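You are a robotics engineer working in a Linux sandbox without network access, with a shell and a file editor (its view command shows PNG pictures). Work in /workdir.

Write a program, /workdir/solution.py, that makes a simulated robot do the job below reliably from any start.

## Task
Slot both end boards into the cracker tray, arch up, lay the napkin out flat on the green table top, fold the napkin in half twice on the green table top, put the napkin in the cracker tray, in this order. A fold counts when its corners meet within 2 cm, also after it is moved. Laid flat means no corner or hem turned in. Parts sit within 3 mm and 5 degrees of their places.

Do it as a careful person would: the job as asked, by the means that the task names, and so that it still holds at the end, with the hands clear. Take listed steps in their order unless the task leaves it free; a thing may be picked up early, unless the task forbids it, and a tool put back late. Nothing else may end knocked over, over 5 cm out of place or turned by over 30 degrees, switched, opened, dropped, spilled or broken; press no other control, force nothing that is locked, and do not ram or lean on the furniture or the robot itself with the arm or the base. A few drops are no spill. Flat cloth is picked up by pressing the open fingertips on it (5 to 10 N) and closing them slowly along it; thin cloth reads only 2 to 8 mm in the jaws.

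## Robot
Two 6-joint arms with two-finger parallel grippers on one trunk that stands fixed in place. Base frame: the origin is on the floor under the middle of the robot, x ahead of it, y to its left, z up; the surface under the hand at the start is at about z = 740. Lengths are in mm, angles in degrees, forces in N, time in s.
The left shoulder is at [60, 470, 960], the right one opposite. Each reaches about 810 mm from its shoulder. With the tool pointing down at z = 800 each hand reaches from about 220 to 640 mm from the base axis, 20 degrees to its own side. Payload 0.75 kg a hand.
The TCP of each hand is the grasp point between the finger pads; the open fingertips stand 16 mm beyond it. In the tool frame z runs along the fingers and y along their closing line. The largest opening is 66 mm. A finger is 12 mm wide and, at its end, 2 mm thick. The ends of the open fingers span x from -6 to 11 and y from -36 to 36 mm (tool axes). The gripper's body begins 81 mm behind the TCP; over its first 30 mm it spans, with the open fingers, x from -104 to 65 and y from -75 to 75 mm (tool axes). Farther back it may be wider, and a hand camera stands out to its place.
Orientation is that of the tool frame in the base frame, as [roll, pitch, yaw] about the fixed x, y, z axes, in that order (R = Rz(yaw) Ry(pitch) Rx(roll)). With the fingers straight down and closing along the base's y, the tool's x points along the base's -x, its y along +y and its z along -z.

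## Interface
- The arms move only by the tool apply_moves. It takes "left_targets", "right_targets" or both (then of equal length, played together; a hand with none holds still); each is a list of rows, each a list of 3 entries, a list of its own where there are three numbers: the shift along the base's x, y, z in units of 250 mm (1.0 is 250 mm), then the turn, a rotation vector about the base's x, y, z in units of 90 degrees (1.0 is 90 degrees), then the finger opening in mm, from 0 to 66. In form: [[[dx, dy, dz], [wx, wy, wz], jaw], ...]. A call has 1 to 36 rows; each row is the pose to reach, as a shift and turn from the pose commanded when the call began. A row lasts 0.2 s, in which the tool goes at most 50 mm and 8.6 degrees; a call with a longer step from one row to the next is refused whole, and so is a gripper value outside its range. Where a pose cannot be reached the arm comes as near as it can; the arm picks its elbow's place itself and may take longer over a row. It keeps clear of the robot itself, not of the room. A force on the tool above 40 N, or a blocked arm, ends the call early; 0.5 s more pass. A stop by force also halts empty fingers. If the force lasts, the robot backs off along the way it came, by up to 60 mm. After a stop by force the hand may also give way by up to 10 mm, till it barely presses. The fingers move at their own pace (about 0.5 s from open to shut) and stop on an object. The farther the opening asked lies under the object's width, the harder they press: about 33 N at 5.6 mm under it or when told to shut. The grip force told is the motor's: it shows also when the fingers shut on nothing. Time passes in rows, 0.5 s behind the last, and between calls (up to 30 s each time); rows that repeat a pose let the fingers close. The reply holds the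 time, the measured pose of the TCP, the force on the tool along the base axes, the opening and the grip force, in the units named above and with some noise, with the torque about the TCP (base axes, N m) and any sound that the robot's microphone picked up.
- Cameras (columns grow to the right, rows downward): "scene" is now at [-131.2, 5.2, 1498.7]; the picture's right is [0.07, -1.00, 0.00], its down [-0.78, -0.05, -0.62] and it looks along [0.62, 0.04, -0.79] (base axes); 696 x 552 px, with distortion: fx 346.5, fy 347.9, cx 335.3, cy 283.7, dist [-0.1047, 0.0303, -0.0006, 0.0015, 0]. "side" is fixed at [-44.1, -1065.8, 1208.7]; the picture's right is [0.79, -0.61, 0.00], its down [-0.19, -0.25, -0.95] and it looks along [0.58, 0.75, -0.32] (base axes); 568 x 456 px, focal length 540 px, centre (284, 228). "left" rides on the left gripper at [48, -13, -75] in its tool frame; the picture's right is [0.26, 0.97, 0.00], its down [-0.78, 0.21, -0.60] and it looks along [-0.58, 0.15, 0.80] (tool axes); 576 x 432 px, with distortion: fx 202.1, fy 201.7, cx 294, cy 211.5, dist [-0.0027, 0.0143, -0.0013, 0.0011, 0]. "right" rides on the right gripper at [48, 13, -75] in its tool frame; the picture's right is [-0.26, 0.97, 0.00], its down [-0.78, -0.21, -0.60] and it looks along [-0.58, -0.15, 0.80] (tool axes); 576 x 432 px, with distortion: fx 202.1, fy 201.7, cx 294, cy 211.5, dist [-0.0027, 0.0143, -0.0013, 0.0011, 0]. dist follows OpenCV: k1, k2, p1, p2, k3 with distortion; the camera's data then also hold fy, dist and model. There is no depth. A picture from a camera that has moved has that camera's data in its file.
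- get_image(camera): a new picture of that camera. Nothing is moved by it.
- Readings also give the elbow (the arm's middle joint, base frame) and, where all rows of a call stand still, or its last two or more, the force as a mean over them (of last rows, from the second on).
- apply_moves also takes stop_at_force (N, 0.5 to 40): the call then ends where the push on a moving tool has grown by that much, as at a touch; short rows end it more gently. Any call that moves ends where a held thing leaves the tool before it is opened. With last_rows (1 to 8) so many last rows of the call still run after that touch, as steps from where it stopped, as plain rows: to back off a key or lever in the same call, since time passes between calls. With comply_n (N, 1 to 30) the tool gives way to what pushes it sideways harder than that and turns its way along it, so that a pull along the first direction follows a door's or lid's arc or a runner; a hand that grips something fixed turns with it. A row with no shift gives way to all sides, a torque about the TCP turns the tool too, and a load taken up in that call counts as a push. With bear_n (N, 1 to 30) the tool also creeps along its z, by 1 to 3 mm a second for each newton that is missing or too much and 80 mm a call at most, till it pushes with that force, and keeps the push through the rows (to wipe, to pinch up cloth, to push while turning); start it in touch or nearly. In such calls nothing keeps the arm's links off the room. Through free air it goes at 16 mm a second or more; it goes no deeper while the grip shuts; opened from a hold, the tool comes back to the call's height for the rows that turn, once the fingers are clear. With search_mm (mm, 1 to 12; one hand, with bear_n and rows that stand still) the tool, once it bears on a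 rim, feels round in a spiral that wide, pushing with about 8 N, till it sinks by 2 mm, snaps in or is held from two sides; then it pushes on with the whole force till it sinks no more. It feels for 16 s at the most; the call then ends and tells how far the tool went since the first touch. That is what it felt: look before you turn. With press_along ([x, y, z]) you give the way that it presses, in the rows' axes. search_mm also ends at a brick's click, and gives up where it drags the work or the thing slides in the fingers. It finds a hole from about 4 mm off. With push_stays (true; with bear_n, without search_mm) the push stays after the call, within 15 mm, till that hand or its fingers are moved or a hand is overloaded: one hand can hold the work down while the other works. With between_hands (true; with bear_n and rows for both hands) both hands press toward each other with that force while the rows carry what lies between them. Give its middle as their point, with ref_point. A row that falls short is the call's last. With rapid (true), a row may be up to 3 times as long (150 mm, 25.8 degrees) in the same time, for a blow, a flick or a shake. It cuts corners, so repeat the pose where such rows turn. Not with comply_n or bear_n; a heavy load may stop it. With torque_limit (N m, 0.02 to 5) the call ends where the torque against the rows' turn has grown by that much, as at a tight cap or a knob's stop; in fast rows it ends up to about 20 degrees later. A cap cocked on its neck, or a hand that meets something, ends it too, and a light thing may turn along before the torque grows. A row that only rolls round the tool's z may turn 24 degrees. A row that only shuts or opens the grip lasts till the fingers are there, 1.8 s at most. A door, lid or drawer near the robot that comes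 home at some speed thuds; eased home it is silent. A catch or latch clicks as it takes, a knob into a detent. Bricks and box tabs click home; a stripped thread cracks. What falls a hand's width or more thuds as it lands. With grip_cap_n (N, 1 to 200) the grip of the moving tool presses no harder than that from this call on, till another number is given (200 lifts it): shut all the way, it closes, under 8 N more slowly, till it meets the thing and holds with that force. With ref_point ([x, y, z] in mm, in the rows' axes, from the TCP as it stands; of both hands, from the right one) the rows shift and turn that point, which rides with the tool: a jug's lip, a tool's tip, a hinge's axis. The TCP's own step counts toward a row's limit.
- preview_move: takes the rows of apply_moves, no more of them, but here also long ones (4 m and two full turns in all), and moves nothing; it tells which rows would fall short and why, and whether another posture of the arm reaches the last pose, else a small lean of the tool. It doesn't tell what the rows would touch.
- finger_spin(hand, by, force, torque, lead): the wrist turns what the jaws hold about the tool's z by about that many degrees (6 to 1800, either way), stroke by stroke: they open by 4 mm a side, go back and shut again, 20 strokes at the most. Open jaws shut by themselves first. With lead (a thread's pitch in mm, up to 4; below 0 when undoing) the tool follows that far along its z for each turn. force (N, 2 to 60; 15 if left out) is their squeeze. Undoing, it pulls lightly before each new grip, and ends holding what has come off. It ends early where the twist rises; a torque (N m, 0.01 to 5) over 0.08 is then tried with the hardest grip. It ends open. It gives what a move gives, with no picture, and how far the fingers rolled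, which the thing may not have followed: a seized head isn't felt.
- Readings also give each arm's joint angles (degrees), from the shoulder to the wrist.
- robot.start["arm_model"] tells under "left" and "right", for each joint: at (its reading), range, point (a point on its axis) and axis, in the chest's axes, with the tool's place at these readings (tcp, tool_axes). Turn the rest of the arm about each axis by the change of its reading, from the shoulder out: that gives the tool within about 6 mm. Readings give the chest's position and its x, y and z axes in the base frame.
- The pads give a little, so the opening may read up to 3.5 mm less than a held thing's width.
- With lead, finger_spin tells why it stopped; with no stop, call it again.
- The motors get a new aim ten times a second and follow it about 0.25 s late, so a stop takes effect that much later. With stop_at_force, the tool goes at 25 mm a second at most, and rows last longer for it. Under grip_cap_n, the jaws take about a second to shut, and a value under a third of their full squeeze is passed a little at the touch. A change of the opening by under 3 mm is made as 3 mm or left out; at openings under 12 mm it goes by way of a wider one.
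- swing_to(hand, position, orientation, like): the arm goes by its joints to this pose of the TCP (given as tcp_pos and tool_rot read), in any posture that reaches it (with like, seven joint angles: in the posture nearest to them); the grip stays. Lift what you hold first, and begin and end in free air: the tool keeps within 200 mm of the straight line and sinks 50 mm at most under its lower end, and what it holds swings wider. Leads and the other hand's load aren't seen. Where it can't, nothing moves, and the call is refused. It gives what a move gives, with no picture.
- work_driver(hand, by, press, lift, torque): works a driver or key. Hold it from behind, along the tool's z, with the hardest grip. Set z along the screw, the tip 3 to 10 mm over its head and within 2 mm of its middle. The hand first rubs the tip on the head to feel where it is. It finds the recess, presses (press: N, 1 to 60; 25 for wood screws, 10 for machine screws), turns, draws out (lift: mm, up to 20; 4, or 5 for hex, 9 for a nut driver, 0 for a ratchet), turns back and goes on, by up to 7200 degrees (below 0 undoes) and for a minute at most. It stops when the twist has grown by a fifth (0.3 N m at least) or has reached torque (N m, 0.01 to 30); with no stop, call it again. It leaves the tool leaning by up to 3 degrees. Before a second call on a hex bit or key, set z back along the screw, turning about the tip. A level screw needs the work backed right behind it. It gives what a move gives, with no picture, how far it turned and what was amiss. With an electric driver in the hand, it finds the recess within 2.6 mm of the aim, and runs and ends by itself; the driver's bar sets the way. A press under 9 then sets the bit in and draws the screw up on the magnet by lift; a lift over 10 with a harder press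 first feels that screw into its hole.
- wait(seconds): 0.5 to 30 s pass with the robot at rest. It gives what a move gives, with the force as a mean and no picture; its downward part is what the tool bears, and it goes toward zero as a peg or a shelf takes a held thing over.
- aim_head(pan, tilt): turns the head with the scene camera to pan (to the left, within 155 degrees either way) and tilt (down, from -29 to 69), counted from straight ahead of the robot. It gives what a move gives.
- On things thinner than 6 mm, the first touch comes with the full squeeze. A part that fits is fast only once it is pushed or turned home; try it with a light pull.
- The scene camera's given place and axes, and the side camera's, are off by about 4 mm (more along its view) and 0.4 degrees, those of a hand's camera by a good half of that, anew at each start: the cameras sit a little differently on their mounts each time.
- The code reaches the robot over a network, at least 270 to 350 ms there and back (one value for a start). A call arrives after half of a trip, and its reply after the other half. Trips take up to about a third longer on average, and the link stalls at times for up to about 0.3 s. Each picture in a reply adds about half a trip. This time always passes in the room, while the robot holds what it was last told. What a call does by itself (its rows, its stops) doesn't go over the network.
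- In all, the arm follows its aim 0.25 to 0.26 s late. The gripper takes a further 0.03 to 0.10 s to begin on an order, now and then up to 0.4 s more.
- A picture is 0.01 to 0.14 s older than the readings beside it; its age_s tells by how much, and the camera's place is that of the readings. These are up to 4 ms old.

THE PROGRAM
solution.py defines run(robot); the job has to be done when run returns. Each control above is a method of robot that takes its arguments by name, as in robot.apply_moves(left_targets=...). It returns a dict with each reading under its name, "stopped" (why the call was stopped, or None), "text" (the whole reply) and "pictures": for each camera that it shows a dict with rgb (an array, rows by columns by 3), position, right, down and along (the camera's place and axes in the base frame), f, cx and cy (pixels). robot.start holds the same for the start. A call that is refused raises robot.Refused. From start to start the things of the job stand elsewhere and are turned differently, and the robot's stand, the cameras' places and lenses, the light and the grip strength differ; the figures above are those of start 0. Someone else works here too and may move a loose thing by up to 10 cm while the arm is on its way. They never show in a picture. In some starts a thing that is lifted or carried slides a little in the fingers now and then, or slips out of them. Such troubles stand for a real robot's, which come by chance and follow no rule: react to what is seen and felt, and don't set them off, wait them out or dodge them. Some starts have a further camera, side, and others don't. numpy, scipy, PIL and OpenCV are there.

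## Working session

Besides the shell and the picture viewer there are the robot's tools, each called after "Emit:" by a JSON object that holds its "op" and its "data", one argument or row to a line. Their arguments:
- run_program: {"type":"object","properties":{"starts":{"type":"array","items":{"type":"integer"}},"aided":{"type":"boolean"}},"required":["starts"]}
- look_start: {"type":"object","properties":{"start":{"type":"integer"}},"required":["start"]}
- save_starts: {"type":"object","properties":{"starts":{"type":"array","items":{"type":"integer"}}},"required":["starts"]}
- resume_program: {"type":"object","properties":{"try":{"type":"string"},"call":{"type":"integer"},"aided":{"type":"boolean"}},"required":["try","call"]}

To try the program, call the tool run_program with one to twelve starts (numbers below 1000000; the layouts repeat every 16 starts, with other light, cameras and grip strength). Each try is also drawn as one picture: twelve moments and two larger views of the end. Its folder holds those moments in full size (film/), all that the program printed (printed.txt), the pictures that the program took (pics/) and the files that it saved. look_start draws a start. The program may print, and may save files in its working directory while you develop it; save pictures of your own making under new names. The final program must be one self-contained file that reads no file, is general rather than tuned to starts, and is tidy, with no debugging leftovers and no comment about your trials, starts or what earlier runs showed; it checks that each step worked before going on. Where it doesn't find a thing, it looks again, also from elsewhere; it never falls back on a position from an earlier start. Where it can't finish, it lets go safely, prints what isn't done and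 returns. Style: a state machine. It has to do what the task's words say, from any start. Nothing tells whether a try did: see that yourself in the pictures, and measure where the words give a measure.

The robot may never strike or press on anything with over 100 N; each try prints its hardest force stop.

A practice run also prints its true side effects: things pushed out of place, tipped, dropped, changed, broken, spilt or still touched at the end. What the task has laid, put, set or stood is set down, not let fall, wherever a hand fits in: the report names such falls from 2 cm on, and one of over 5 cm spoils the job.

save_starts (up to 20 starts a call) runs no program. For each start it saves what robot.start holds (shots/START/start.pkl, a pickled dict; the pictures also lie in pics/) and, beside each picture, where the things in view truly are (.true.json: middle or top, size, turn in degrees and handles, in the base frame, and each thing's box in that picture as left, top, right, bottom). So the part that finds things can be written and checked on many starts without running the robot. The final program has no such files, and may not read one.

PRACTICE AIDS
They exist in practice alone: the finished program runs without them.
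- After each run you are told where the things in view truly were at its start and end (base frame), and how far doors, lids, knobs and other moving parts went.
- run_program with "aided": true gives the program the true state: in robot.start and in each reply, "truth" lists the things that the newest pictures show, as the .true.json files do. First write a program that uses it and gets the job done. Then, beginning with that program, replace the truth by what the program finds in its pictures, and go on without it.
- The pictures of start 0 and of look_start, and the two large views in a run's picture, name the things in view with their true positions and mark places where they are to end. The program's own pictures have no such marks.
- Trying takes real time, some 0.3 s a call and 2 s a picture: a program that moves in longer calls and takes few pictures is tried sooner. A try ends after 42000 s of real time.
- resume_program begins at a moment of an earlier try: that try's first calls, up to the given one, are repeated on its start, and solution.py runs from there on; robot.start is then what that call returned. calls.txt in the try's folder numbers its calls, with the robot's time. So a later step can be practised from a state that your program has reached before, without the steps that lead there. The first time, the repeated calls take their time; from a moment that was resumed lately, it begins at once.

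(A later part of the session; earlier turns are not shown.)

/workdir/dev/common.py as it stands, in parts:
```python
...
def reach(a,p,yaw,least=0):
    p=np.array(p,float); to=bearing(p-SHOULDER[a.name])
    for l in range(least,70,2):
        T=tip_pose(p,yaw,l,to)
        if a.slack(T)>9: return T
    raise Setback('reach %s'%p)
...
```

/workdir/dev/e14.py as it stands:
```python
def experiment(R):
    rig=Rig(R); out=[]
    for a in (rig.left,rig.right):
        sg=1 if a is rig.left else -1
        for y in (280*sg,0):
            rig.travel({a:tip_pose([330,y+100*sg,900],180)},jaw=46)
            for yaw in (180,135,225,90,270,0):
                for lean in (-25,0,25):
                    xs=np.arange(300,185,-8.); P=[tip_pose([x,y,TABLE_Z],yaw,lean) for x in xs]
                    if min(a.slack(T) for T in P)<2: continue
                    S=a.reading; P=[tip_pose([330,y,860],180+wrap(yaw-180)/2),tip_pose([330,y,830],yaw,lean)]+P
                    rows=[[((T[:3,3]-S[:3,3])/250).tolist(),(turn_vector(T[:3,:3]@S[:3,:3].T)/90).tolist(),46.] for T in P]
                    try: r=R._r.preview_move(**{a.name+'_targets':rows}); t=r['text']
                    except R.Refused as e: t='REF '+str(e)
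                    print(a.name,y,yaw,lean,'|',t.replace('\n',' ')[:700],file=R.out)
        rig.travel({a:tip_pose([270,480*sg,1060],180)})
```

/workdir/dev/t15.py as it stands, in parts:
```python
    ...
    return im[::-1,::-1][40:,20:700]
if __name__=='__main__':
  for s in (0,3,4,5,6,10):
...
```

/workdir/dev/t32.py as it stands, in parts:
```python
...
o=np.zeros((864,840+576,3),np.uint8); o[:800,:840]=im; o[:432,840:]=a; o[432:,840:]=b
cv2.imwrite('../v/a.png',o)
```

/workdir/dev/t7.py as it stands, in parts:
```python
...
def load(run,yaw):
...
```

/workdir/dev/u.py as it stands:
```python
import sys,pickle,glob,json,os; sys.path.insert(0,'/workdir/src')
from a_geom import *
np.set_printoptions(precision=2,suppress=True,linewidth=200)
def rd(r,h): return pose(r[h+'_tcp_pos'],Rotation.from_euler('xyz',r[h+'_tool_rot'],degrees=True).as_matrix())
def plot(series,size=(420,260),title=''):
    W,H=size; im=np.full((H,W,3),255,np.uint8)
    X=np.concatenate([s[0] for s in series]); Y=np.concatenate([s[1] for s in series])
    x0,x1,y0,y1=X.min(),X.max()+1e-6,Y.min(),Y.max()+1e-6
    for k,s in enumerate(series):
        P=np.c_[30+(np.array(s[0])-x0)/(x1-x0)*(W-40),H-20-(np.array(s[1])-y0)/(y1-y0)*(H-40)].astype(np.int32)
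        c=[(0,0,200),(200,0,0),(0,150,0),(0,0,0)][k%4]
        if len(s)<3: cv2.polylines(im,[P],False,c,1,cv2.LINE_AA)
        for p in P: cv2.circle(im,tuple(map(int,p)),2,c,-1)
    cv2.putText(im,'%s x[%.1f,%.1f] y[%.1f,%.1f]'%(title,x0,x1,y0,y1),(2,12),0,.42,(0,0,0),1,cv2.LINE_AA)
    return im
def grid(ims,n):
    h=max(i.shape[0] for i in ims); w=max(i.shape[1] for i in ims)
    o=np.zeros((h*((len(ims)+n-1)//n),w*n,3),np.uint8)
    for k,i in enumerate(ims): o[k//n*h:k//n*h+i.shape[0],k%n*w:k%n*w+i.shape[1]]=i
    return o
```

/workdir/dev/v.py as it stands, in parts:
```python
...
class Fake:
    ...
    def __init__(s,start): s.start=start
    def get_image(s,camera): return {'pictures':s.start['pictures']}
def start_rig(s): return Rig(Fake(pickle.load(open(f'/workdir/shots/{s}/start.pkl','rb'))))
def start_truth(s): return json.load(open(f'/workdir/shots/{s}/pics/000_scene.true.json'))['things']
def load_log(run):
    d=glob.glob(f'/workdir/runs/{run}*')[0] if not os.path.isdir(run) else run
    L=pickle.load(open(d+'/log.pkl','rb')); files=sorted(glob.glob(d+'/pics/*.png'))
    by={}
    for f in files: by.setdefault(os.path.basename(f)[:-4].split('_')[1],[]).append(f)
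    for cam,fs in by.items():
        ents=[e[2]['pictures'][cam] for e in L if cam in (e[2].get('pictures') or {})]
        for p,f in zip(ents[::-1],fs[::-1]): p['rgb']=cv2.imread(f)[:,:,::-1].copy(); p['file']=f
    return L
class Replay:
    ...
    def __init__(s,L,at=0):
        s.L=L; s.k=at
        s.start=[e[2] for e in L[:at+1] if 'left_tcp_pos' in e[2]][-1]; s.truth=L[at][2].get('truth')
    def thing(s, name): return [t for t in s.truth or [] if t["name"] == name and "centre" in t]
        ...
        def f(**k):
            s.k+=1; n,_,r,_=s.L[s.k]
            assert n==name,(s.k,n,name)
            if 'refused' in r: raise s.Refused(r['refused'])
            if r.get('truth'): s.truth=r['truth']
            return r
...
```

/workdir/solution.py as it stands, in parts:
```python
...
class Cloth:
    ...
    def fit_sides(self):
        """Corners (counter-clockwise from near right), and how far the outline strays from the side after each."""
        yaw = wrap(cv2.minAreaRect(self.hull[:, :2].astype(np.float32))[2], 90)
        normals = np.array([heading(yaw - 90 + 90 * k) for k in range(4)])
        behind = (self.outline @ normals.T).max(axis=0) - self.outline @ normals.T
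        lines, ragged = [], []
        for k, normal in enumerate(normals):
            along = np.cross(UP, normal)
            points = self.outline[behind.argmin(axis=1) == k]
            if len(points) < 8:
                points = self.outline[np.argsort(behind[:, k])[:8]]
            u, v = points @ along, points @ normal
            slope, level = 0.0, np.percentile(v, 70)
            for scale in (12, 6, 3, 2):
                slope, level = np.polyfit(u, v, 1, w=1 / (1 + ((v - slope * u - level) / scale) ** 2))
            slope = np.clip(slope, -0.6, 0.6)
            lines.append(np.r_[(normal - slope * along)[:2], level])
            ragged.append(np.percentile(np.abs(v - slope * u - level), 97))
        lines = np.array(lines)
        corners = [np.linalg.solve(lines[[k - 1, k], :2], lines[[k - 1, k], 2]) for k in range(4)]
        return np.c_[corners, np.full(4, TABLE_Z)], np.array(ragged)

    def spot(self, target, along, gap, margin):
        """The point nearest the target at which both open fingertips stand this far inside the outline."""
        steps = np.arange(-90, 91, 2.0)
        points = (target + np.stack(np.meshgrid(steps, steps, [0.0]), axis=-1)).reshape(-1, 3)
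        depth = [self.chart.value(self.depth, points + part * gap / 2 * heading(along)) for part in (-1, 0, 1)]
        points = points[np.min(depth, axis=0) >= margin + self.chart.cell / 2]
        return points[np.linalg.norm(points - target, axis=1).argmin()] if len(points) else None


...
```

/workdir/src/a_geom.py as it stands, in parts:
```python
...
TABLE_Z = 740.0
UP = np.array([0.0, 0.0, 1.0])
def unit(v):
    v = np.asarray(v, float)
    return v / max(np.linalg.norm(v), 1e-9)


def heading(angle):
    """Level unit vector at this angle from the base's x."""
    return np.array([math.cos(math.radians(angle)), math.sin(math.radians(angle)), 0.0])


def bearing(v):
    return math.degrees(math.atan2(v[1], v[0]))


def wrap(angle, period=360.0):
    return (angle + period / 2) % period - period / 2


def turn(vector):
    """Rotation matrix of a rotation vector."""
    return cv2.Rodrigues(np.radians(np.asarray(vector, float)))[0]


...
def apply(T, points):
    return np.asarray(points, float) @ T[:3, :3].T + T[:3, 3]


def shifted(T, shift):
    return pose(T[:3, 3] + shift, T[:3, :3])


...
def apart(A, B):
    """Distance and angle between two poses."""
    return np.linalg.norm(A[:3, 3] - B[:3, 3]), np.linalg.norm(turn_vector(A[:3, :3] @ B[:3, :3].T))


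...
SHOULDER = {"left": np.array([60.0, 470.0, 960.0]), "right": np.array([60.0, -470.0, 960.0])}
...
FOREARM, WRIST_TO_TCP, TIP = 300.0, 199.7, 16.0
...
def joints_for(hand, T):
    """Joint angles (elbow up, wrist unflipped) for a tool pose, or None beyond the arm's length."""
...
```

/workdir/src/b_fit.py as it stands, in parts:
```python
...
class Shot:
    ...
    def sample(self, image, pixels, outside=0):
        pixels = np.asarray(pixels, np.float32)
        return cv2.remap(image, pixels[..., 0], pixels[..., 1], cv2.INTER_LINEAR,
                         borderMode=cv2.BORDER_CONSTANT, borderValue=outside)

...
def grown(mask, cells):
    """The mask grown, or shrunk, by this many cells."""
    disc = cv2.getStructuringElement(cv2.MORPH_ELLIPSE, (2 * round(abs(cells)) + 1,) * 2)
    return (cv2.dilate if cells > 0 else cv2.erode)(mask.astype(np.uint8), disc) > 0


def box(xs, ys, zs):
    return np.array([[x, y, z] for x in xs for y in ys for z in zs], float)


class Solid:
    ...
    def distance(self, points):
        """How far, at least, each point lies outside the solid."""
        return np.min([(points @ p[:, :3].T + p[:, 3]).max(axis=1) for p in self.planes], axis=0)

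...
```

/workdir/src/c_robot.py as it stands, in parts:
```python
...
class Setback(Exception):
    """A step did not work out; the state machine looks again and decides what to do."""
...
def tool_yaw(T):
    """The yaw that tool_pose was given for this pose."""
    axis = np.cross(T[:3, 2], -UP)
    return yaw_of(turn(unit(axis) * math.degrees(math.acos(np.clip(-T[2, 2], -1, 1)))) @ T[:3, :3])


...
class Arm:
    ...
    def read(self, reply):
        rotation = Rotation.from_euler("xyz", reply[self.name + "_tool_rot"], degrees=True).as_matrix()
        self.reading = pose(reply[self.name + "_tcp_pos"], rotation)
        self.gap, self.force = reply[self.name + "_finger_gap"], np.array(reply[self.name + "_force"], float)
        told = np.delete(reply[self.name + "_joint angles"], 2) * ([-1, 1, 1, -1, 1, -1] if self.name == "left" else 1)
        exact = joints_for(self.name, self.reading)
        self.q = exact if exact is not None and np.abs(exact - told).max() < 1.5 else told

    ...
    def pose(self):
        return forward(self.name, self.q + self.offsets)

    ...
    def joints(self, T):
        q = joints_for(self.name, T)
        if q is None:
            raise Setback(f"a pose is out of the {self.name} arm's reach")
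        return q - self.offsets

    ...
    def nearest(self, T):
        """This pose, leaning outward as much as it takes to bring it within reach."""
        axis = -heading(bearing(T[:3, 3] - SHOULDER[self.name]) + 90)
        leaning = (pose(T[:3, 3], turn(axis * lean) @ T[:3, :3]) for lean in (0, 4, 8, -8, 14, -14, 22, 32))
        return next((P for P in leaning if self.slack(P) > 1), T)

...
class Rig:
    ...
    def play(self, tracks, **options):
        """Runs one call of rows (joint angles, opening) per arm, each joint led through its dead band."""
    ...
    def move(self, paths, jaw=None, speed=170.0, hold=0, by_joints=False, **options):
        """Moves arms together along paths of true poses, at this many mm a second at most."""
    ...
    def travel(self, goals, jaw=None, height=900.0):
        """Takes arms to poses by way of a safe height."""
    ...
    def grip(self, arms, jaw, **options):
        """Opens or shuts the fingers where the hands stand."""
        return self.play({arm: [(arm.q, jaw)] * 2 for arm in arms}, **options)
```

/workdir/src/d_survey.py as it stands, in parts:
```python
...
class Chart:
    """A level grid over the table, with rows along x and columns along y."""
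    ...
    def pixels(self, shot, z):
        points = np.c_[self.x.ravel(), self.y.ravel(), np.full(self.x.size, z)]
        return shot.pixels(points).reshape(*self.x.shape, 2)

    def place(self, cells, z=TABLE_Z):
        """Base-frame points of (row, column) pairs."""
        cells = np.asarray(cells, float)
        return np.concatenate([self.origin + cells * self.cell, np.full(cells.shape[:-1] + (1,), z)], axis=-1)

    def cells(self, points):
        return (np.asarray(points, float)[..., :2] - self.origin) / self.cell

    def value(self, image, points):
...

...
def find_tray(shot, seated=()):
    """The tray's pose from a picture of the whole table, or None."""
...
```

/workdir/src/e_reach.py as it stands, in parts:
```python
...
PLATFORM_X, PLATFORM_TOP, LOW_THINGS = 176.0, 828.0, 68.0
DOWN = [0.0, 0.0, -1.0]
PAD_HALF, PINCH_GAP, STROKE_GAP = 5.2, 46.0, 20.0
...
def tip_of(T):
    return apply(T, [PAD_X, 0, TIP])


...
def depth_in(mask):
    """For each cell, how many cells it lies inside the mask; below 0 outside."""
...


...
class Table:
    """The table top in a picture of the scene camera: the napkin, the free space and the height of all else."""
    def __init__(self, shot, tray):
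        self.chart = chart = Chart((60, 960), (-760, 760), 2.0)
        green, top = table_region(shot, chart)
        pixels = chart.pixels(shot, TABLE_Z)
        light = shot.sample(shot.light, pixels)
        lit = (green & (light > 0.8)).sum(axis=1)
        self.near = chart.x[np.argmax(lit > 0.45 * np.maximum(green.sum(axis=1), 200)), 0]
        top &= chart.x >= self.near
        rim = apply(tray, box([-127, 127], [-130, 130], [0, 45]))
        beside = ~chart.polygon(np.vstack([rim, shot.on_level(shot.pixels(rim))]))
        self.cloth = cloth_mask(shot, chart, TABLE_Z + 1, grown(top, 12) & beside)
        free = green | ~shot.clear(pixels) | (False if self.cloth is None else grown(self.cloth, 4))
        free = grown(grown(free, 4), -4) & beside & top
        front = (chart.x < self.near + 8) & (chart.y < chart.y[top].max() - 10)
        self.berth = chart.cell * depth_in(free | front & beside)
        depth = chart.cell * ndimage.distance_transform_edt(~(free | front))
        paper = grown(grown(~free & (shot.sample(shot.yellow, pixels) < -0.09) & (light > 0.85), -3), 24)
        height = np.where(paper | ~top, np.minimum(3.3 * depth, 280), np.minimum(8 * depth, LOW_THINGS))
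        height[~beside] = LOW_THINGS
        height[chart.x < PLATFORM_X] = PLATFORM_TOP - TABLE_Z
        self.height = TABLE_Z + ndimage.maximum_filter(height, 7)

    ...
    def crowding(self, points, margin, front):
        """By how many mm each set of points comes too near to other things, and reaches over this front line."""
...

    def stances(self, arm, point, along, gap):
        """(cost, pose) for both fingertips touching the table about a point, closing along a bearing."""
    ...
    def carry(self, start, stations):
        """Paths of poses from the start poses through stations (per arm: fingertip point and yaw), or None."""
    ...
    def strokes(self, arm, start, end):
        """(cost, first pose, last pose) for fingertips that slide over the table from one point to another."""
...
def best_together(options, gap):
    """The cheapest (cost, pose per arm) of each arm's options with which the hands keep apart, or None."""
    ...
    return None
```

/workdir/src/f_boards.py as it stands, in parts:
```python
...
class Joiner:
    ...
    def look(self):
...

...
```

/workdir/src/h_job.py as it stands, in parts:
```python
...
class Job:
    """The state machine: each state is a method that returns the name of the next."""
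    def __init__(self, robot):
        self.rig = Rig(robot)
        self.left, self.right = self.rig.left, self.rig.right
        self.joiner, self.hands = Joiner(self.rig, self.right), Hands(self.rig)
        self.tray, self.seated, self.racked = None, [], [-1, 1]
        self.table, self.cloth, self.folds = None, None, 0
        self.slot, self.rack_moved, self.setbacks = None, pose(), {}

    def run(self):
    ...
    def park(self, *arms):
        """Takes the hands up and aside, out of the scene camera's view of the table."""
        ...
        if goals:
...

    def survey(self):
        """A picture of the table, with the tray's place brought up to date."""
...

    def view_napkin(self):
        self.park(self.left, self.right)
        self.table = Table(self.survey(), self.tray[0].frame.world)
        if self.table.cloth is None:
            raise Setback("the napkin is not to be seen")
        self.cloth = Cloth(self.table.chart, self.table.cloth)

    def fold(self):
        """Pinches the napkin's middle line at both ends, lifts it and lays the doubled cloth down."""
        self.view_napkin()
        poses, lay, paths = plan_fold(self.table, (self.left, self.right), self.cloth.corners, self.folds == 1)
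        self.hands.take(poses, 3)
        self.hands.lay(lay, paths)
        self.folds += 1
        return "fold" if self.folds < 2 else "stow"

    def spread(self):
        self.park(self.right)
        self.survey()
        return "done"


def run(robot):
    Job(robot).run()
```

```bash
cd /workdir; cat > src/g_cloth.py <<'E'


# ---------------------------------------------------------------- the napkin as the scene camera shows it

SIDE, CHECK_PERIOD = 330.0, 29.3


class Cloth:
    """The napkin's outline on the table, the four straight sides that fit it best, and the run of its checks."""

    def __init__(self, table):
        self.chart, mask = table.chart, table.cloth
        self.points = self.chart.place(np.argwhere(mask))
        self.share, self.middle = len(self.points) * (self.chart.cell / SIDE) ** 2, self.points.mean(axis=0)
        self.depth = self.chart.cell * depth_in(mask) - self.chart.cell / 2 * np.where(mask, 1, -1) - 2.0
        contour = max(cv2.findContours(mask.astype(np.uint8), cv2.RETR_LIST, cv2.CHAIN_APPROX_NONE)[0], key=len)[:, 0, ::-1]
        contour = contour if cv2.contourArea(contour.copy(), oriented=True) > 0 else contour[::-1]
        self.outline = ndimage.gaussian_filter1d(self.chart.place(contour), 1.0, axis=0, mode="wrap")
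        self.hull = np.sort(spatial.ConvexHull(self.outline[:, :2]).vertices)
        self.grain = self.find_grain(table.yellow, mask)
        self.corners, self.ragged = self.fit_sides()
        self.lengths = np.linalg.norm(np.roll(self.corners, -1, axis=0) - self.corners, axis=1)
        self.blunt = spatial.distance.cdist(self.corners, self.outline).min(axis=1)

    def find_grain(self, yellow, mask):
        """Per cell a complex number: its angle is four times the checks' bearing, its size (to 1) how plain they are."""
        window = ndimage.find_objects(mask.astype(np.uint8))[0]
        inside, x, y = grown(mask, -1)[window], self.chart.x[window], self.chart.y[window]

        def mean(image):
            return cv2.GaussianBlur((image * inside).astype(np.float32), (0, 0), 17 / self.chart.cell)

        weight = mean(1.0) + 1e-3
        signal, grain = yellow[window] - mean(yellow[window]) / weight, np.zeros(mask.shape, complex)
        for angle in range(0, 180, 10):
            phase = 2 * math.pi / CHECK_PERIOD * (x * heading(angle)[0] + y * heading(angle)[1])
            power = mean(signal * np.cos(phase)) ** 2 + mean(signal * np.sin(phase)) ** 2
            grain[window] += power * np.exp(4j * math.radians(angle))
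        grain[window] /= weight * mean(signal ** 2) + 1e-6
        return grain

    def fit_sides(self):
        """Corners (counter-clockwise from near right), and how far the outline strays from the side after each."""
        yaw = wrap(cv2.minAreaRect(self.outline[self.hull, :2].astype(np.float32))[2], 90)
        normals = np.array([heading(yaw - 90 + 90 * k) for k in range(4)])
        behind = (self.outline @ normals.T).max(axis=0) - self.outline @ normals.T
        lines, ragged = [], []
        for k, normal in enumerate(normals):
            along = np.cross(UP, normal)
            points = self.outline[behind.argmin(axis=1) == k]
            if len(points) < 8:
                points = self.outline[np.argsort(behind[:, k])[:8]]
            u, v = points @ along, points @ normal
            slope, level = 0.0, np.percentile(v, 70)
            for scale in (12, 6, 3, 2):
                slope, level = np.polyfit(u, v, 1, w=1 / (1 + ((v - slope * u - level) / scale) ** 2))
            slope = np.clip(slope, -0.6, 0.6)
            lines.append(np.r_[(normal - slope * along)[:2], level])
            ragged.append(np.percentile(np.abs(v - slope * u - level), 97))
        lines = np.array(lines)
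        corners = [np.linalg.solve(lines[[k - 1, k], :2], lines[[k - 1, k], 2]) for k in range(4)]
        return np.c_[corners, np.full(4, TABLE_Z)], np.array(ragged)

    def tips(self):
        """Indices of the outline's points at which its convex hull turns."""
        kept = cv2.approxPolyDP(self.outline[self.hull, :2].astype(np.float32), 5.0, True)[:, 0]
        return spatial.distance.cdist(kept, self.outline[:, :2]).argmin(axis=1)

    def edges(self, leading):
        """(cost, start, end) of stretches of the outline, counter-clockwise; the more like a whole hem, the cheaper."""
        found = []
        for i, j in itertools.permutations(self.tips(), 2):
            a, b = self.outline[i], self.outline[j]
            length, along = np.linalg.norm(b - a), unit(b - a)
            outward = np.cross(along, UP)
            off = (np.roll(self.outline, -i, axis=0)[:(j - i) % len(self.outline) + 1] - a) @ outward
            if not 140 < length < 420 or off.max() > 50:
                continue
            strip = a + np.linspace(0.1, 0.9, 12)[:, None] * (b - a) - 16 * outward
            turned = (self.grain * np.exp(-4j * math.radians(bearing(along)))).real
            beyond = np.mean(np.abs((self.points[::7] - (a + b) / 2) @ along) > length / 2 + 10)
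            found.append((abs(length - SIDE) / 45 + np.mean(np.maximum(off, -0.6 * off)) / 5 + 6 * beyond
                          + 2.5 * (1 - min(self.chart.value(turned, strip).mean(), 1)) + 2 * max(outward @ leading, 0), a, b))
        return sorted(found, key=lambda edge: edge[0])

    def spot(self, target, along, gap, margin):
        """The point nearest the target at which both open fingertips stand this far inside the outline."""
        steps = np.arange(-90, 91, 2.0)
        points = (target + np.stack(np.meshgrid(steps, steps, [0.0]), axis=-1)).reshape(-1, 3)
        depth = [self.chart.value(self.depth, points + part * gap / 2 * heading(along)) for part in (-1, 0, 1)]
        points = points[np.min(depth, axis=0) >= margin]
        return points[np.linalg.norm(points - target, axis=1).argmin()] if len(points) else None
E
cat > src/h_plans.py <<'E'


# ---------------------------------------------------------------- plans for the napkin

HEM_INSET, HANG = 10.0, SIDE / 2 - 18


class Lay:
    """A way to lay down cloth that hangs from the hands: they come down while they draw it along the table."""

    def __init__(self, end, line, way, run):
        self.end, self.line, self.way, self.run = np.array([end[0], end[1], TABLE_Z]), line, way, run
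        self.across, self.travel = heading(line), heading(line + 90 * way)

    def rectangle(self, width, length):
        """Points round the patch of table that reaches back from the hands' last place."""
        u, v = np.meshgrid(np.linspace(-length, 0, 13), np.linspace(-width / 2, width / 2, 13))
        rim = (np.abs(v) == width / 2) | (u == 0) | (u == -length)
        return self.end + u[rim, None] * self.travel + v[rim, None] * self.across

    def course(self, length, last):
        """Places of the point between the hands, from hanging free to this height over the table."""
        tail = max(self.run - 25 - 1.15 * length, 12)
        marks = [(self.run, length + 24), (self.run - 25, length - 2),
                 ((self.run - 25 + tail) / 2, (length + last) / 2 + 2), (tail, last + 8), (0, last)]
        return [self.end - back * self.travel + UP * height for back, height in marks]


class Pair:
    """Two hands that hold cloth between them, and how each is turned to the line from right to left."""

    def __init__(self, poses):
        self.poses = poses
        left, right = (tip_of(T) for _, T in sorted(poses.items(), key=lambda item: item[0].name))
        self.middle, self.line, self.span = (left + right) / 2, bearing(left - right), np.linalg.norm((left - right)[:2])

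    def station(self, middle, line=None, wider=0.0):
        swing = 0.0 if line is None else wrap(line - self.line)
        half = heading(self.line + swing) * (self.span + wider) / 2
        return {arm: (middle + (half if arm.name == "left" else -half) + UP * arm.floor, tool_yaw(T) + swing)
                for arm, T in self.poses.items()}

    def outward(self, arm):
        return heading(self.line) * (1 if arm.name == "left" else -1)

    def strain(self, lay, height):
        """A cost that grows as the hands get toward the end of their reach in a lay."""
        cost = 0.0
        for middle, easy in ((lay.end, 620), (lay.end - lay.run * lay.travel, 750 - 0.15 * height)):
            for name, sign in (("left", 0.5), ("right", -0.5)):
                cost += (max(math.dist((middle + sign * self.span * lay.across)[:2], SHOULDER[name][:2]) - easy, 0) / 35) ** 2
        return cost


def lays(table, width, length, lines, runs, overhang):
    """(cost, lay) of the lays that leave cloth of this size on the free table; overhang is the mm that cost 1."""
    ends = np.stack(np.meshgrid(np.arange(224, 700, 12.0), np.arange(-130, 300, 12.0), [0.0]), axis=-1).reshape(-1, 1, 3)
    for line, way in itertools.product(lines, (1, -1)):
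        shape = Lay((0, 0), line, way, 0)
        near, over = table.crowding(ends + shape.rectangle(width, length), 12, table.near + 8)
        costs = near / 6 + over / overhang + table.crowding(ends + shape.rectangle(width, 1), 0, table.near + 14)[1]
        swept = [table.crowding(ends + shape.rectangle(width, run), 6, PLATFORM_X + 40) for run in runs]
        swept = np.array([(near + over) / 8 + (max(runs) - run) / 35 for (near, over), run in zip(swept, runs)])
        costs = costs + swept.min(axis=0)
        for k in np.flatnonzero(costs < costs.min() + 5):
            yield costs[k], Lay(ends[k, 0], line, way, runs[swept[:, k].argmin()])


def best_lay(table, pair, ranked, length, last, outlook=lambda lay: 0.0, lift=True):
    """The best (cost, lay, paths) of the first few (cost, lay) that are unlike each other; outlook adds a cost."""
    plans, tried = [], []
    for cost, lay in sorted(((cost + pair.strain(lay, length), lay) for cost, lay in ranked), key=lambda item: item[0]):
        if len(tried) >= 30 or plans and (len(tried) >= 8 or min(plan[0] for plan in plans) < cost + 0.6):
            break
        if any(np.linalg.norm(lay.end - other.end) + 100 * np.linalg.norm(lay.travel - other.travel) < 22 for other in tried):
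            continue
        tried.append(lay)
        ahead, course = outlook(lay), lay.course(length, last)
        top = np.array([pair.middle[0], pair.middle[1], course[0][2]])
        stations = [pair.station(pair.middle + UP * 30), pair.station(top)] if lift else []
        stations.append(pair.station((top + course[0]) / 2, pair.line + wrap(lay.line - pair.line) / 2))
        paths = ahead < np.inf and table.carry(pair.poses, stations + [pair.station(place, lay.line) for place in course])
        if paths:
            plans.append((cost + ahead + 0.7 * sum(abs(path[-1][2, 1]) > 0.01 for path in paths.values()), lay, paths))
    return min(plans, key=lambda plan: plan[0], default=None)


def free_middle(table):
    """The middle of the place where the napkin has most room to lie open within both arms' reach."""
    def cost(item):
        return item[0] + (np.linalg.norm(item[1].end - [400 + SIDE / 2, 50, TABLE_Z]) / 50) ** 2

    lay = min((item for item in lays(table, SIDE + 20, SIDE, [90], [SIDE], 6) if item[1].way < 0), key=cost)[1]
    return lay.end - SIDE / 2 * lay.travel


def edge_grasp(table, cloth, arms, a, b, margin):
    """The best (cost, poses) to pinch the cloth at both ends of a stretch of its outline, or None."""
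    spots, found = [], []
    for tip, along in ((a, unit(b - a)), (b, unit(a - b))):
        spots.append([(cloth.spot(tip, bearing(along) + skew, PINCH_GAP, margin), bearing(along) + skew,
                       (abs(skew) / 35) ** 1.5, tip) for skew in (0, -22, 22, -45, 45, 90)])
    for order in (spots, spots[::-1]):
        if unit(order[0][0][3] - order[1][0][3])[1] > -0.3:
            found.append(best_together({arm: [
                (0.5 * cost + extra + max(np.linalg.norm(spot - tip) - 36, 0) / 15, T) for spot, along, extra, tip in choices
                if spot is not None for cost, T in table.stances(arm, spot, along, PINCH_GAP)]
                for arm, choices in zip(arms, order)}, PINCH_GAP))
    return min((f for f in found if f and Pair(f[1]).span > 110), key=lambda f: f[0], default=None)


def plan_lift(table, pair, home, height):
    """Paths that lift held cloth off the table, with the hands side by side over its free middle; or None."""
    top = np.array([min(home[0], 420), min(home[1], 90), TABLE_Z + height])
    swing = wrap(90 - pair.line)
    return table.carry(pair.poses, [pair.station(pair.middle + UP * 30)] + [
        pair.station(pair.middle + (top - pair.middle) * [part ** 2, part ** 2, part], pair.line + swing * part ** 2)
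        for part in (0.45, 0.75, 1.0)])


def plan_opening(table, pair, home, length, way, weight):
    """(lay, paths) that lay hanging cloth out open; weight is the cost of drawing it against the way given."""
    ranked = [(cost + (np.linalg.norm(lay.end - SIDE / 2 * lay.travel - home) / 45) ** 2 + ((lay.line - 90) / 25) ** 2
               + weight * (lay.way != way), lay)
              for cost, lay in lays(table, SIDE + 10, SIDE, (70, 80, 90, 100, 110), (290, 315, 340, 365), 15)]
    plan = best_lay(table, pair, ranked, length, 3, lift=False)
    if plan is None:
        raise Setback("there is no room to lay the napkin out")
    return plan[1:]


def fold_grasp(table, arms, ends, skews=(0, -12, 12, -24, 24)):
    """The best (cost, poses) to pinch a fold line at the two hems where it ends, or None."""
    found = []
    for order in (ends, ends[::-1]):
        inward = unit(order[1] - order[0])
        if inward[1] < 0.3:
            found.append(best_together({arm: [(cost + (skew / 15) ** 2, T) for skew in skews for cost, T in table.stances(
                arm, end + sign * inward * (HEM_INSET + PINCH_GAP / 2 * math.sin(math.radians(abs(skew)))),
                bearing(inward) + 90 + skew, PINCH_GAP)] for arm, end, sign in zip(arms, order, (1, -1))}, PINCH_GAP))
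    return min((f for f in found if f), key=lambda f: f[0], default=None)


def plan_fold(table, arms, corners, second):
    """(grasp poses, lay, paths) that halve cloth with these corners across its longer sides, or across either."""
    middles = (corners + np.roll(corners, -1, axis=0)) / 2
    choices = sorted((middles[[0, 2]], middles[[1, 3]]), key=lambda ends: np.linalg.norm(ends[0] - ends[1]))
    grasps = [grasp for grasp in (fold_grasp(table, arms, ends) for ends in choices[:1 if second else 2]) if grasp]

    def second_fold(lay):
        grasp = fold_grasp(table, arms, np.array([lay.end + 8 * lay.travel, lay.end - HANG * lay.travel]), (0,))
        return np.inf if grasp is None else 0.4 * grasp[0]

    for _, poses in sorted(grasps, key=lambda grasp: grasp[0]):
        pair = Pair(poses)
        lines = pair.line + (np.arange(-45, 46, 15) if second else np.arange(-90, 91, 10))
        goal = np.array([400, 20, TABLE_Z] if second else [430, 75, TABLE_Z])
        ranked = [(cost + (np.linalg.norm(lay.end - 70 * lay.travel - goal) / 60) ** 2
                   + (wrap(lay.line - pair.line) / 50) ** 2 + (0 if second else (wrap(lay.line - 90) / 30) ** 2), lay)
                  for cost, lay in lays(table, pair.span + 20, HANG + 8, lines, (210, 235, 260, 290), 1)]
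        plan = best_lay(table, pair, ranked, HANG, 6, (lambda lay: 0.0) if second else second_fold)
        if plan:
            return poses, plan[1], plan[2]
    raise Setback("there is no way to fold the napkin where it lies")
E
cat > src/i_hands.py <<'E'


# ---------------------------------------------------------------- handling cloth

PINCH_FORCE = 12.0


class Hands:
    """What the fingers do with cloth."""

    def __init__(self, rig):
        self.rig = rig

    def approach(self, poses, jaw):
        self.rig.travel({arm: shifted(T, UP * 45) for arm, T in poses.items()}, jaw=jaw, height=860)
        self.rig.move({arm: shifted(T, UP * (arm.floor + 12)) for arm, T in poses.items()}, speed=120)
        self.rig.move({arm: shifted(T, UP * (arm.floor + 3)) for arm, T in poses.items()}, speed=50)

    def feel_floor(self, arms):
        """Notes the height at which the fingertips read when they bear on the table."""
        for arm in arms:
            edge = apply(arm.pose, box([-1.0, 9.4], [0.0], [TIP]))[:, 2].min() - TABLE_Z - 0.5
            arm.floor = float(np.clip(edge, -7.0, arm.floor + 4.0))

    def bear(self, steps, force):
        """Bears on the table through rows of (shift from where it stands, opening) for each arm."""
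        return self.rig.play({arm: [(arm.joints(shifted(arm.pose, shift)), jaw) for shift, jaw in rows]
                              for arm, rows in steps.items()}, bear_n=force, press_along=DOWN)

    @staticmethod
    def draws_in(arms, gap):
        """For two hands, the shift of each toward the other that makes up for the cloth its inner finger draws in."""
        pair = Pair({arm: arm.pose for arm in arms})
        return {arm: -pair.outward(arm) * gap / 2 * abs(arm.pose[:3, 1] @ pair.outward(arm)) for arm in arms}

    def pinch(self, shifts, gap):
        """Bears on the cloth with the open fingertips and shuts them; returns the arms that hold nothing."""
        slide = [0.33, 0.67, 1.0, 1.0] if max(map(np.linalg.norm, shifts.values())) > 6 else []
        parts = [0.0] * 3 + slide
        self.bear({arm: [(part * shift, gap) for part in parts] + [(parts[-1] * shift, 0.0)] for arm, shift in shifts.items()},
                  PINCH_FORCE)
        self.feel_floor(shifts)
        return [arm for arm in shifts if arm.gap < 1.2]

    def take(self, poses):
        """Pinches the cloth up with these poses; a hand that misses tries once more."""
        self.approach(poses, PINCH_GAP)
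        empty = self.pinch(self.draws_in(poses, PINCH_GAP) if len(poses) > 1 else dict.fromkeys(poses, 0 * UP), PINCH_GAP)
        if empty:
            self.bear({arm: [(0 * UP, PINCH_GAP + 8)] for arm in empty}, 6)
            empty = self.pinch(dict.fromkeys(empty, 0 * UP), PINCH_GAP + 8)
        if empty:
            self.bear({arm: [(0 * UP, PINCH_GAP)] for arm in poses}, 6)
            self.rise(poses)
            raise Setback("the fingers did not get hold of the napkin")

    def follow(self, paths, first=0, last=None, **options):
        """Moves along a stretch of planned paths with the cloth in the fingers."""
        reply = self.rig.move({arm: path[first:last] for arm, path in paths.items()}, **options)
        if reply["stopped"] or any(arm.gap < 0.9 for arm in paths):
            raise Setback("the napkin slipped from the fingers")
        if any(apart(arm.pose, path[first:last][-1])[0] > 30 for arm, path in paths.items()):
            raise Setback("the hands fell short with the napkin")

    def stretch(self, moving, holding):
        """Draws one hand away from the other until the cloth between them is taut."""
        for _ in range(2):
            pair = Pair({arm: arm.pose for arm in (moving, holding)})
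            self.rig.play({moving: [(moving.q, 0.0)] * 2}, bear_n=2, press_along=pair.outward(moving).tolist())
            if min(moving.gap, holding.gap) < 0.9:
                raise Setback("the napkin slipped from the fingers")
            if np.linalg.norm(moving.tip - holding.tip) < pair.span + 60:
                break

    def rise(self, arms, sweep=(0.0, 0.0, 0.0)):
        self.rig.move({arm: [arm.nearest(shifted(arm.pose, np.add(sweep, UP * height))) for height in (6, 60)]
                       for arm in arms}, speed=110)

    def release(self, arms, sweep=(0.0, 0.0, 0.0)):
        """Opens the fingers a little and draws them off the cloth."""
        self.rig.grip(arms, 16.0)
        self.rise(arms, sweep)

    def unpinch(self, arms):
        """Opens the fingers on the table, so that they smooth out what they had drawn up, and draws them apart."""
        shifts = self.draws_in(arms, PINCH_GAP + 6)
        self.bear({arm: [(0 * UP, 0.0)] * 2 + [(0 * UP, PINCH_GAP)] + [(-part * shift, PINCH_GAP) for part in (0.3, 0.6, 1, 1)]
                   for arm, shift in shifts.items()}, 4)
        self.rise(arms)

    def lay(self, paths):
        """Takes hanging cloth to the start of its lay, lets it come to rest and lays it down."""
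        self.follow(paths, 0, -4, speed=130, hold=2)
        self.follow(paths, -4, None, speed=110)

    def draw(self, strokes):
        """Sets the fingertips on the cloth and slides it along the table, from a first to a last pose for each arm."""
        self.approach({arm: first for arm, (first, _) in strokes.items()}, STROKE_GAP)
        self.bear({arm: [(0 * UP, STROKE_GAP)] * 2 for arm in strokes}, 4)
        self.rig.move({arm: shifted(last, UP * (arm.tip[2] - TABLE_Z)) for arm, (_, last) in strokes.items()},
                      speed=110, bear_n=4, press_along=DOWN)
        self.rise(strokes)
E
git mv 2>/dev/null; mv src/h_job.py src/j_job.py; python3 - <<'E'
p='/workdir/src/e_reach.py'; s=open(p).read()
s=s.replace("""        light = shot.sample(shot.light, pixels)
""","""        light, self.yellow = shot.sample(shot.light, pixels), shot.sample(shot.yellow, pixels)
""").replace("(shot.sample(shot.yellow, pixels) < -0.09)","(self.yellow < -0.09)")
open(p,'w').write(s)
p='/workdir/src/j_job.py'; s=open(p).read()
a=s.index('    def view_napkin'); b=s.index('def run(robot)')
s=s[:a]+'''    def view_napkin(self):
        self.park(*self.arms)
        self.table = Table(self.survey(), self.tray[0].frame.world)
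        if self.table.cloth is None:
            raise Setback("the napkin is not to be seen")
        self.cloth = Cloth(self.table)
        return self.table, self.cloth

    def spread(self):
        """Looks at the napkin and decides how to get it flat."""
        table, cloth = self.view_napkin()
        self.home = free_middle(table)
        return "gather" if np.linalg.norm(cloth.middle - self.home) > 130 else "hang"

    def gather(self):
        """Slides the napkin to the free middle of the table, by its foremost part."""
        shift = self.home - self.cloth.middle
        inner = self.cloth.points[self.table.chart.value(self.cloth.depth, self.cloth.points) > 18]
        options = []
        for arm, ahead in itertools.product(self.arms, (200, 50, 0)):
            start = inner[np.linalg.norm(inner - self.cloth.middle - ahead * unit(shift), axis=1).argmin()]
            for part in (1.0, 0.8, 0.6):
                options += [(cost + 10 * (1 - part) + (200 - ahead) / 150, arm, stroke)
                            for cost, *stroke in self.table.strokes(arm, start, start + part * shift)]
        if not options:
            raise Setback("the napkin is out of reach")
        _, arm, stroke = min(options, key=lambda option: option[0])
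        self.hands.draw({arm: stroke})
        self.leading = np.zeros(3)
        return "spread"

    def hang(self):
        """Lifts the napkin by the ends of its most hem-like edge, stretches it and lays it out."""
        table, cloth, plans = self.table, self.cloth, []
        margin = 8 + 6 * self.setbacks.get("hang", 0) % 24
        for cost, a, b in cloth.edges(self.leading)[:8]:
            if plans and cost > min(plan[0] for plan in plans) - 0.3:
                break
            grasp = edge_grasp(table, cloth, self.arms, a, b, margin)
            paths = grasp and plan_lift(table, Pair(grasp[1]), self.home, SIDE + 40)
            if paths:
                plans.append((cost + 0.5 * grasp[0], cost, np.cross(unit(b - a), UP), grasp[1]))
        if not plans:
            raise Setback("no edge of the napkin is within reach")
        _, cost, outward, poses = min(plans, key=lambda plan: plan[0])
        self.hands.take(poses)
        pair = self.pair()
        paths = plan_lift(table, pair, self.home, SIDE + 40)
        if paths is None:
            raise Setback("the napkin cannot be lifted")
        self.hands.follow(paths, speed=130)
        self.hands.stretch(self.left, self.right)
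        hem = cost < 2.5
        way = 1 if outward @ heading(pair.line + 90) > 0 else -1
        lay, paths = plan_opening(table, self.pair(), self.home, SIDE + (0 if hem else 20), way, 8 if hem else 0.5)
        self.hands.lay(paths)
        self.hands.unpinch(self.arms)
        self.leading = lay.travel
        return "spread"

    def pair(self):
        return Pair({arm: arm.pose for arm in self.arms})

    def fold(self):
        """Pinches the napkin's middle line at both ends, lifts it and lays the doubled cloth down."""
        self.view_napkin()
        poses, lay, paths = plan_fold(self.table, self.arms, self.cloth.corners, self.folds == 1)
        self.hands.take(poses)
        self.hands.lay(paths)
        self.hands.release(self.arms, 14 * lay.travel)
        self.folds += 1
        return "fold" if self.folds < 2 else "stow"


'''+s[b:]
s=s.replace("self.left, self.right = self.rig.left, self.rig.right\n","self.arms = self.left, self.right = self.rig.left, self.rig.right\n",1)
s=s.replace("self.table, self.cloth, self.folds = None, None, 0","self.table, self.cloth, self.home, self.leading, self.folds = None, None, None, np.zeros(3), 0")
open(p,'w').write(s)
E
cat > dev/t34.py <<'E'
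from v import *
import time
def show(table,cloth,extra=None,win=((180,760),(-260,560)),shot=None):
    ch=Chart(*win,2.0); im=shot.sample(shot.rgb,ch.pixels(shot,741))[:,:,::-1].astype(np.uint8).copy()
    im=np.clip(im*(125/np.median(im[...,1])),0,255).astype(np.uint8)
    P=lambda p: tuple(int(v) for v in ch.cells(p)[::-1].round())
    for p in cloth.outline[cloth.tips()]: cv2.circle(im,P(p),2,(0,0,255),-1)
    for k,(c,a,b) in enumerate(extra or []): cv2.line(im,P(a),P(b),[(255,0,0),(255,200,0),(200,200,200)][min(k,2)],1,cv2.LINE_AA)
    return im[::-1,::-1].copy()
if __name__=='__main__':
  ims=[]
  for s in range(16):
    g=start_rig(s); sh=g.look(); T=find_tray(sh); t0=time.time(); tb=Table(sh,T); c=Cloth(tb); t1=time.time(); h=free_middle(tb); E=c.edges(np.zeros(3))
    print(s,'near',tb.near,'home',h[:2],'share %.2f'%c.share,[round(e[0],1) for e in E[:3]],'grain %.2f'%np.abs(c.grain)[tb.cloth].mean(),'t %.2f %.2f'%(t1-t0,time.time()-t1))
    ims.append(show(tb,c,E[:2],shot=sh))
  cv2.imwrite('../v/a.png',grid(ims,4))
E
cd dev; python3 t34.py
```

```text
0 near 246.0 home [419.  50.] share 0.32 [np.float64(6.8), np.float64(7.6), np.float64(8.4)] grain 0.33 t 0.54 0.06
1 near 302.0 home [479. 158.] share 0.30 [np.float64(7.3), np.float64(8.3), np.float64(8.5)] grain 0.39 t 0.38 0.05
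2 near 256.0 home [431.  50.] share 0.37 [np.float64(6.7), np.float64(7.6), np.float64(8.0)] grain 0.34 t 0.34 0.06
3 near 256.0 home [431.  74.] share 0.25 [np.float64(6.3), np.float64(6.9), np.float64(7.3)] grain 0.41 t 0.36 0.07
4 near 226.0 home [407. 110.] share 0.29 [np.float64(7.2), np.float64(7.7), np.float64(7.8)] grain 0.37 t 0.42 0.10
5 near 248.0 home [431.  50.] share 0.28 [np.float64(6.7), np.float64(6.9), np.float64(7.6)] grain 0.31 t 0.39 0.06
6 near 224.0 home [395.  38.] share 0.28 [np.float64(6.7), np.float64(9.0), np.float64(9.3)] grain 0.37 t 0.44 0.06
7 near 296.0 home [467.  50.] share 0.32 [np.float64(6.8), np.float64(7.3), np.float64(7.6)] grain 0.38 t 0.43 0.09
8 near 234.0 home [407.  74.] share 0.29 [np.float64(6.9), np.float64(7.4), np.float64(7.5)] grain 0.40 t 0.54 0.07
9 near 218.0 home [395.  86.] share 0.35 [np.float64(7.4), np.float64(7.5), np.float64(8.1)] grain 0.31 t 0.47 0.07
10 near 224.0 home [383. 110.] share 0.34 [np.float64(5.6), np.float64(6.2), np.float64(6.8)] grain 0.32 t 0.45 0.08
11 near 244.0 home [419.  50.] share 0.35 [np.float64(7.1), np.float64(7.9), np.float64(8.3)] grain 0.38 t 0.46 0.06
12 near 246.0 home [419.  50.] share 0.35 [np.float64(6.6), np.float64(8.2), np.float64(8.2)] grain 0.33 t 0.47 0.07
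13 near 224.0 home [395.  86.] share 0.27 [np.float64(7.3), np.float64(7.5), np.float64(8.1)] grain 0.29 t 0.40 0.14
14 near 240.0 home [407.  62.] share 0.28 [np.float64(6.4), np.float64(6.6), np.float64(8.0)] grain 0.31 t 0.49 0.09
15 near 222.0 home [395. 146.] share 0.31 [np.float64(6.3), np.float64(6.9), np.float64(7.1)] grain 0.33 t 0.46 0.06
```

View /workdir/v/a.png

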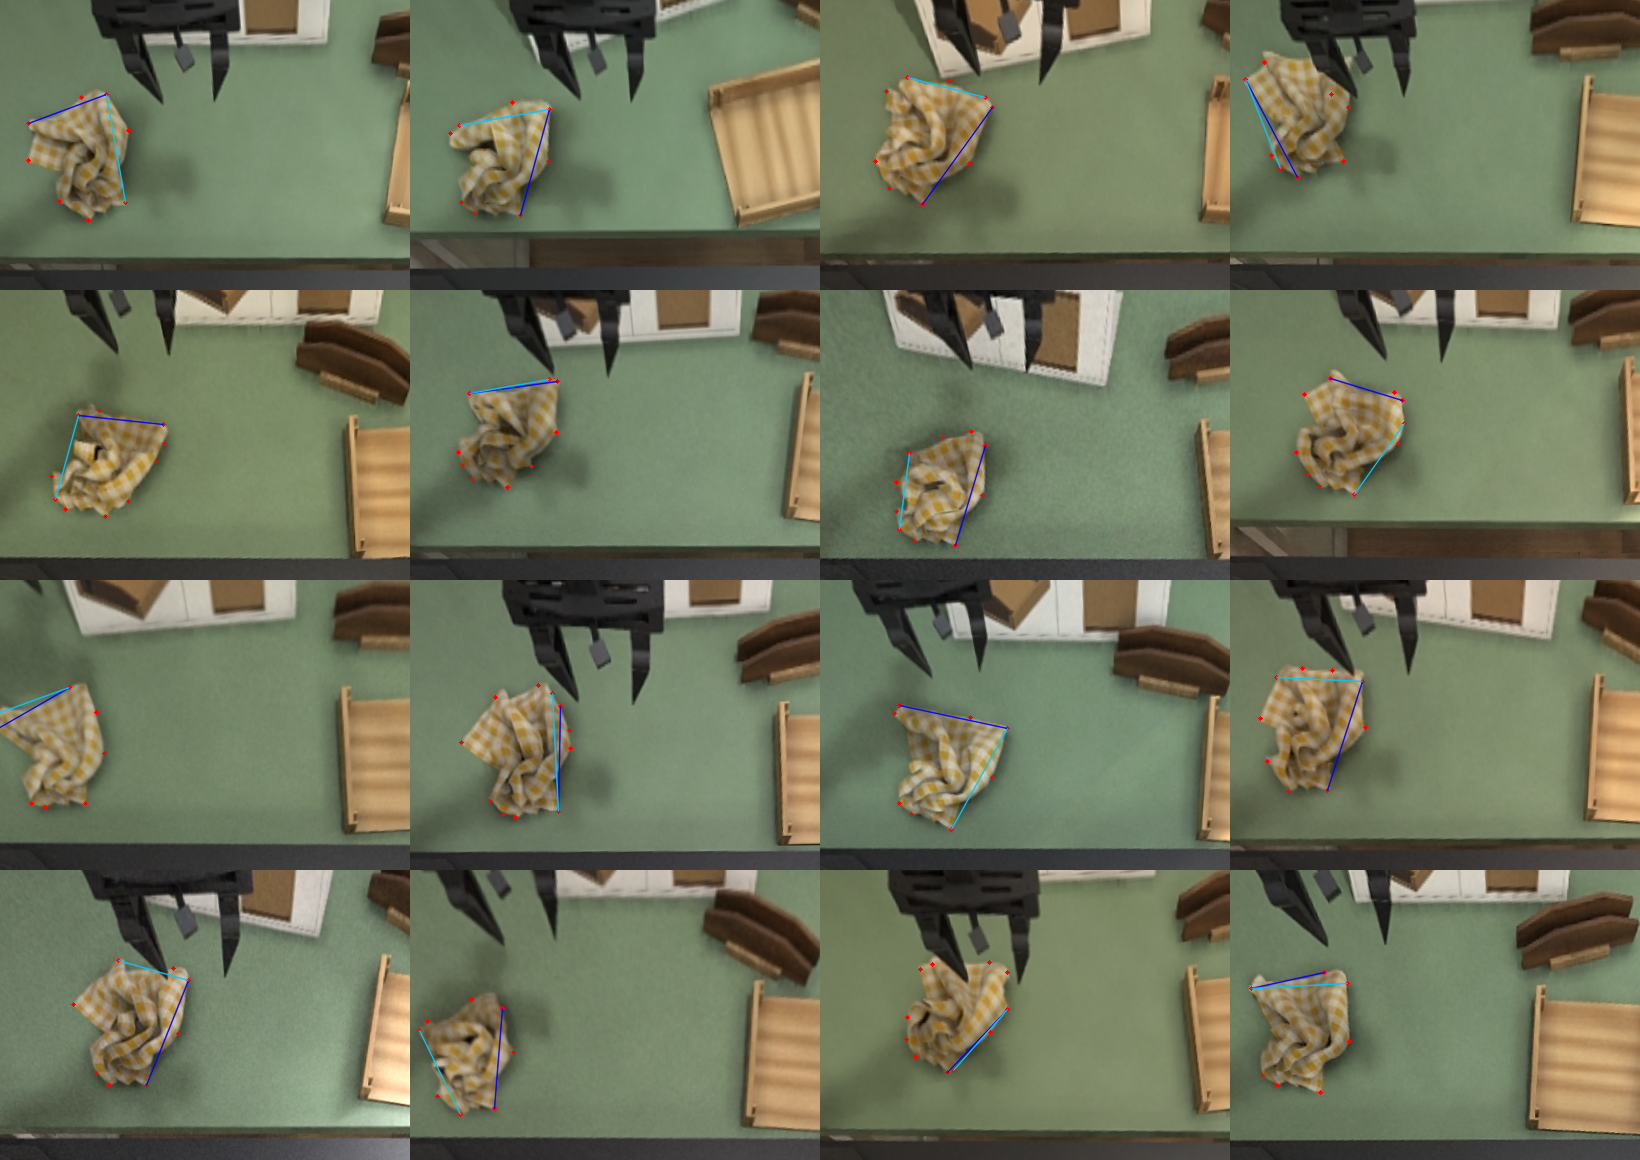

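```bash
cd /workdir; python3 - <<'E'
p='/workdir/src/g_cloth.py'; s=open(p).read()
a=s.index("        kept = cv2.approxPolyDP"); b=s.index("    def edges(")
s=s[:a]+'''        kept = self.hull
        while len(kept) > 3:
            before, here, after = (self.outline[np.roll(kept, step)] for step in (1, 0, -1))
            areas = np.cross(here - before, after - here)[:, 2]
            if np.min(areas / np.linalg.norm(after - before, axis=1)) > 6:
                break
            kept = np.delete(kept, np.argmin(areas / np.linalg.norm(after - before, axis=1)))
        return kept

'''+s[b:]
open(p,'w').write(s)
E
cat > dev/dummy.py <<'E'
from v import *
import time
class Dummy:
    """follows commands exactly (with the sag model undone roughly); shows one picture"""
    class Refused(Exception): pass
    def __init__(s,start,pic):
        s.pic=pic; s.T={h:rd(start,h) for h in('left','right')}; s.gap={'left':66,'right':66}; s.t=0; s.start=s.reply(); s.rows=0
    def reply(s):
        r={'stopped':None,'text':'','time':s.t}
        for h,T in s.T.items():
            q=joints_for(h,T); r[h+'_tcp_pos']=T[:3,3]; r[h+'_tool_rot']=Rotation.from_matrix(T[:3,:3]).as_euler('xyz',degrees=True)
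            r[h+'_finger_gap']=s.gap[h]; r[h+'_force']=[0,0,0]; r[h+'_joint angles']=np.insert(q*([-1,1,1,-1,1,-1] if h=='left' else 1),2,0)
        return r
    def get_image(s,camera): return {'pictures':{camera:s.pic}}
    def apply_moves(s,**k):
        for h in s.T:
            rows=k.get(h+'_targets')
            if not rows: continue
            P=np.array([[0,0,0]]+[r[0] for r in rows])*250; assert len(rows)<=36 and np.linalg.norm(np.diff(P,axis=0),axis=1).max()<=50.01,'step'
            d,w,j=rows[-1]; s.T[h]=pose(s.T[h][:3,3]+np.array(d)*250,turn(np.array(w)*90)@s.T[h][:3,:3]); s.gap[h]=max(j,2); n=len(rows)
        s.t+=n*.2+.8
        return s.reply()
def picture(f):
    p=json.load(open(f[:-4]+'.json')); p['rgb']=cv2.imread(f)[:,:,::-1].copy(); return p
E
cat > dev/t35.py <<'E'
from dummy import *
from t34 import show
st=pickle.load(open('/workdir/shots/9/start.pkl','rb')); ims=[]
for f in ['008_start9/pics/068','011_start9/pics/089','013_start9/pics/100','013_start9/pics/128']:
    D=Dummy(st,picture('/workdir/runs/'+f+'_scene.png')); J=Job(D); t=time.time()
    n=J.spread(); E=J.cloth.edges(np.zeros(3)); print(f,n,J.home,[round(e[0],1) for e in E[:3]],time.time()-t); ims.append(show(J.table,J.cloth,E[:2],shot=J.rig.look()))
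    t=time.time()
    try: J.hang()
    except Setback as e: print('SETBACK',e)
    print(time.time()-t,D.t,J.leading,J.left.tip,J.right.tip)
for s in (1,6,8):
    st=pickle.load(open(f'/workdir/shots/{s}/start.pkl','rb')); D=Dummy(st,st['pictures']['scene']); J=Job(D); J.park=lambda *a:None; t=time.time(); print(J.spread(),J.gather(),J.left.tip,time.time()-t)
cv2.imwrite('../v/a.png',grid(ims,4))
E
cd dev; python3 t35.py
```

```text
008_start9/pics/068 hang [395.  86. 740.] [np.float64(1.7), np.float64(4.0), np.float64(4.2)] 0.8348729610443115
1.5047149658203125 32.2 [-1.  0.  0.] [243.15 216.37 808.82] [240.51 -41.85 807.7 ]
011_start9/pics/089 hang [395.  86. 740.] [np.float64(2.1), np.float64(2.8), np.float64(2.9)] 0.7554798126220703
1.1571407318115234 32.0 [1. 0. 0.] [573.5  208.07 829.12] [572.61 -53.78 826.91]
013_start9/pics/100 hang [395.  86. 740.] [np.float64(1.2), np.float64(1.4), np.float64(2.6)] 0.9361004829406738
1.936722993850708 31.8 [1. 0. 0.] [572.24 226.35 828.59] [572.97 -46.52 826.58]
013_start9/pics/128 hang [395.  86. 740.] [np.float64(1.0), np.float64(1.0), np.float64(1.3)] 0.9493148326873779
1.6244115829467773 32.4 [-1.  0.  0.] [243.11 218.96 808.75] [240.48 -44.48 807.61]
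gather spread [513.72  75.23 831.72] 2.081852674484253
gather spread [402.4  -21.8  833.33] 1.8231818675994873
gather spread [403.65  -9.3  832.39] 1.98091721534729
```

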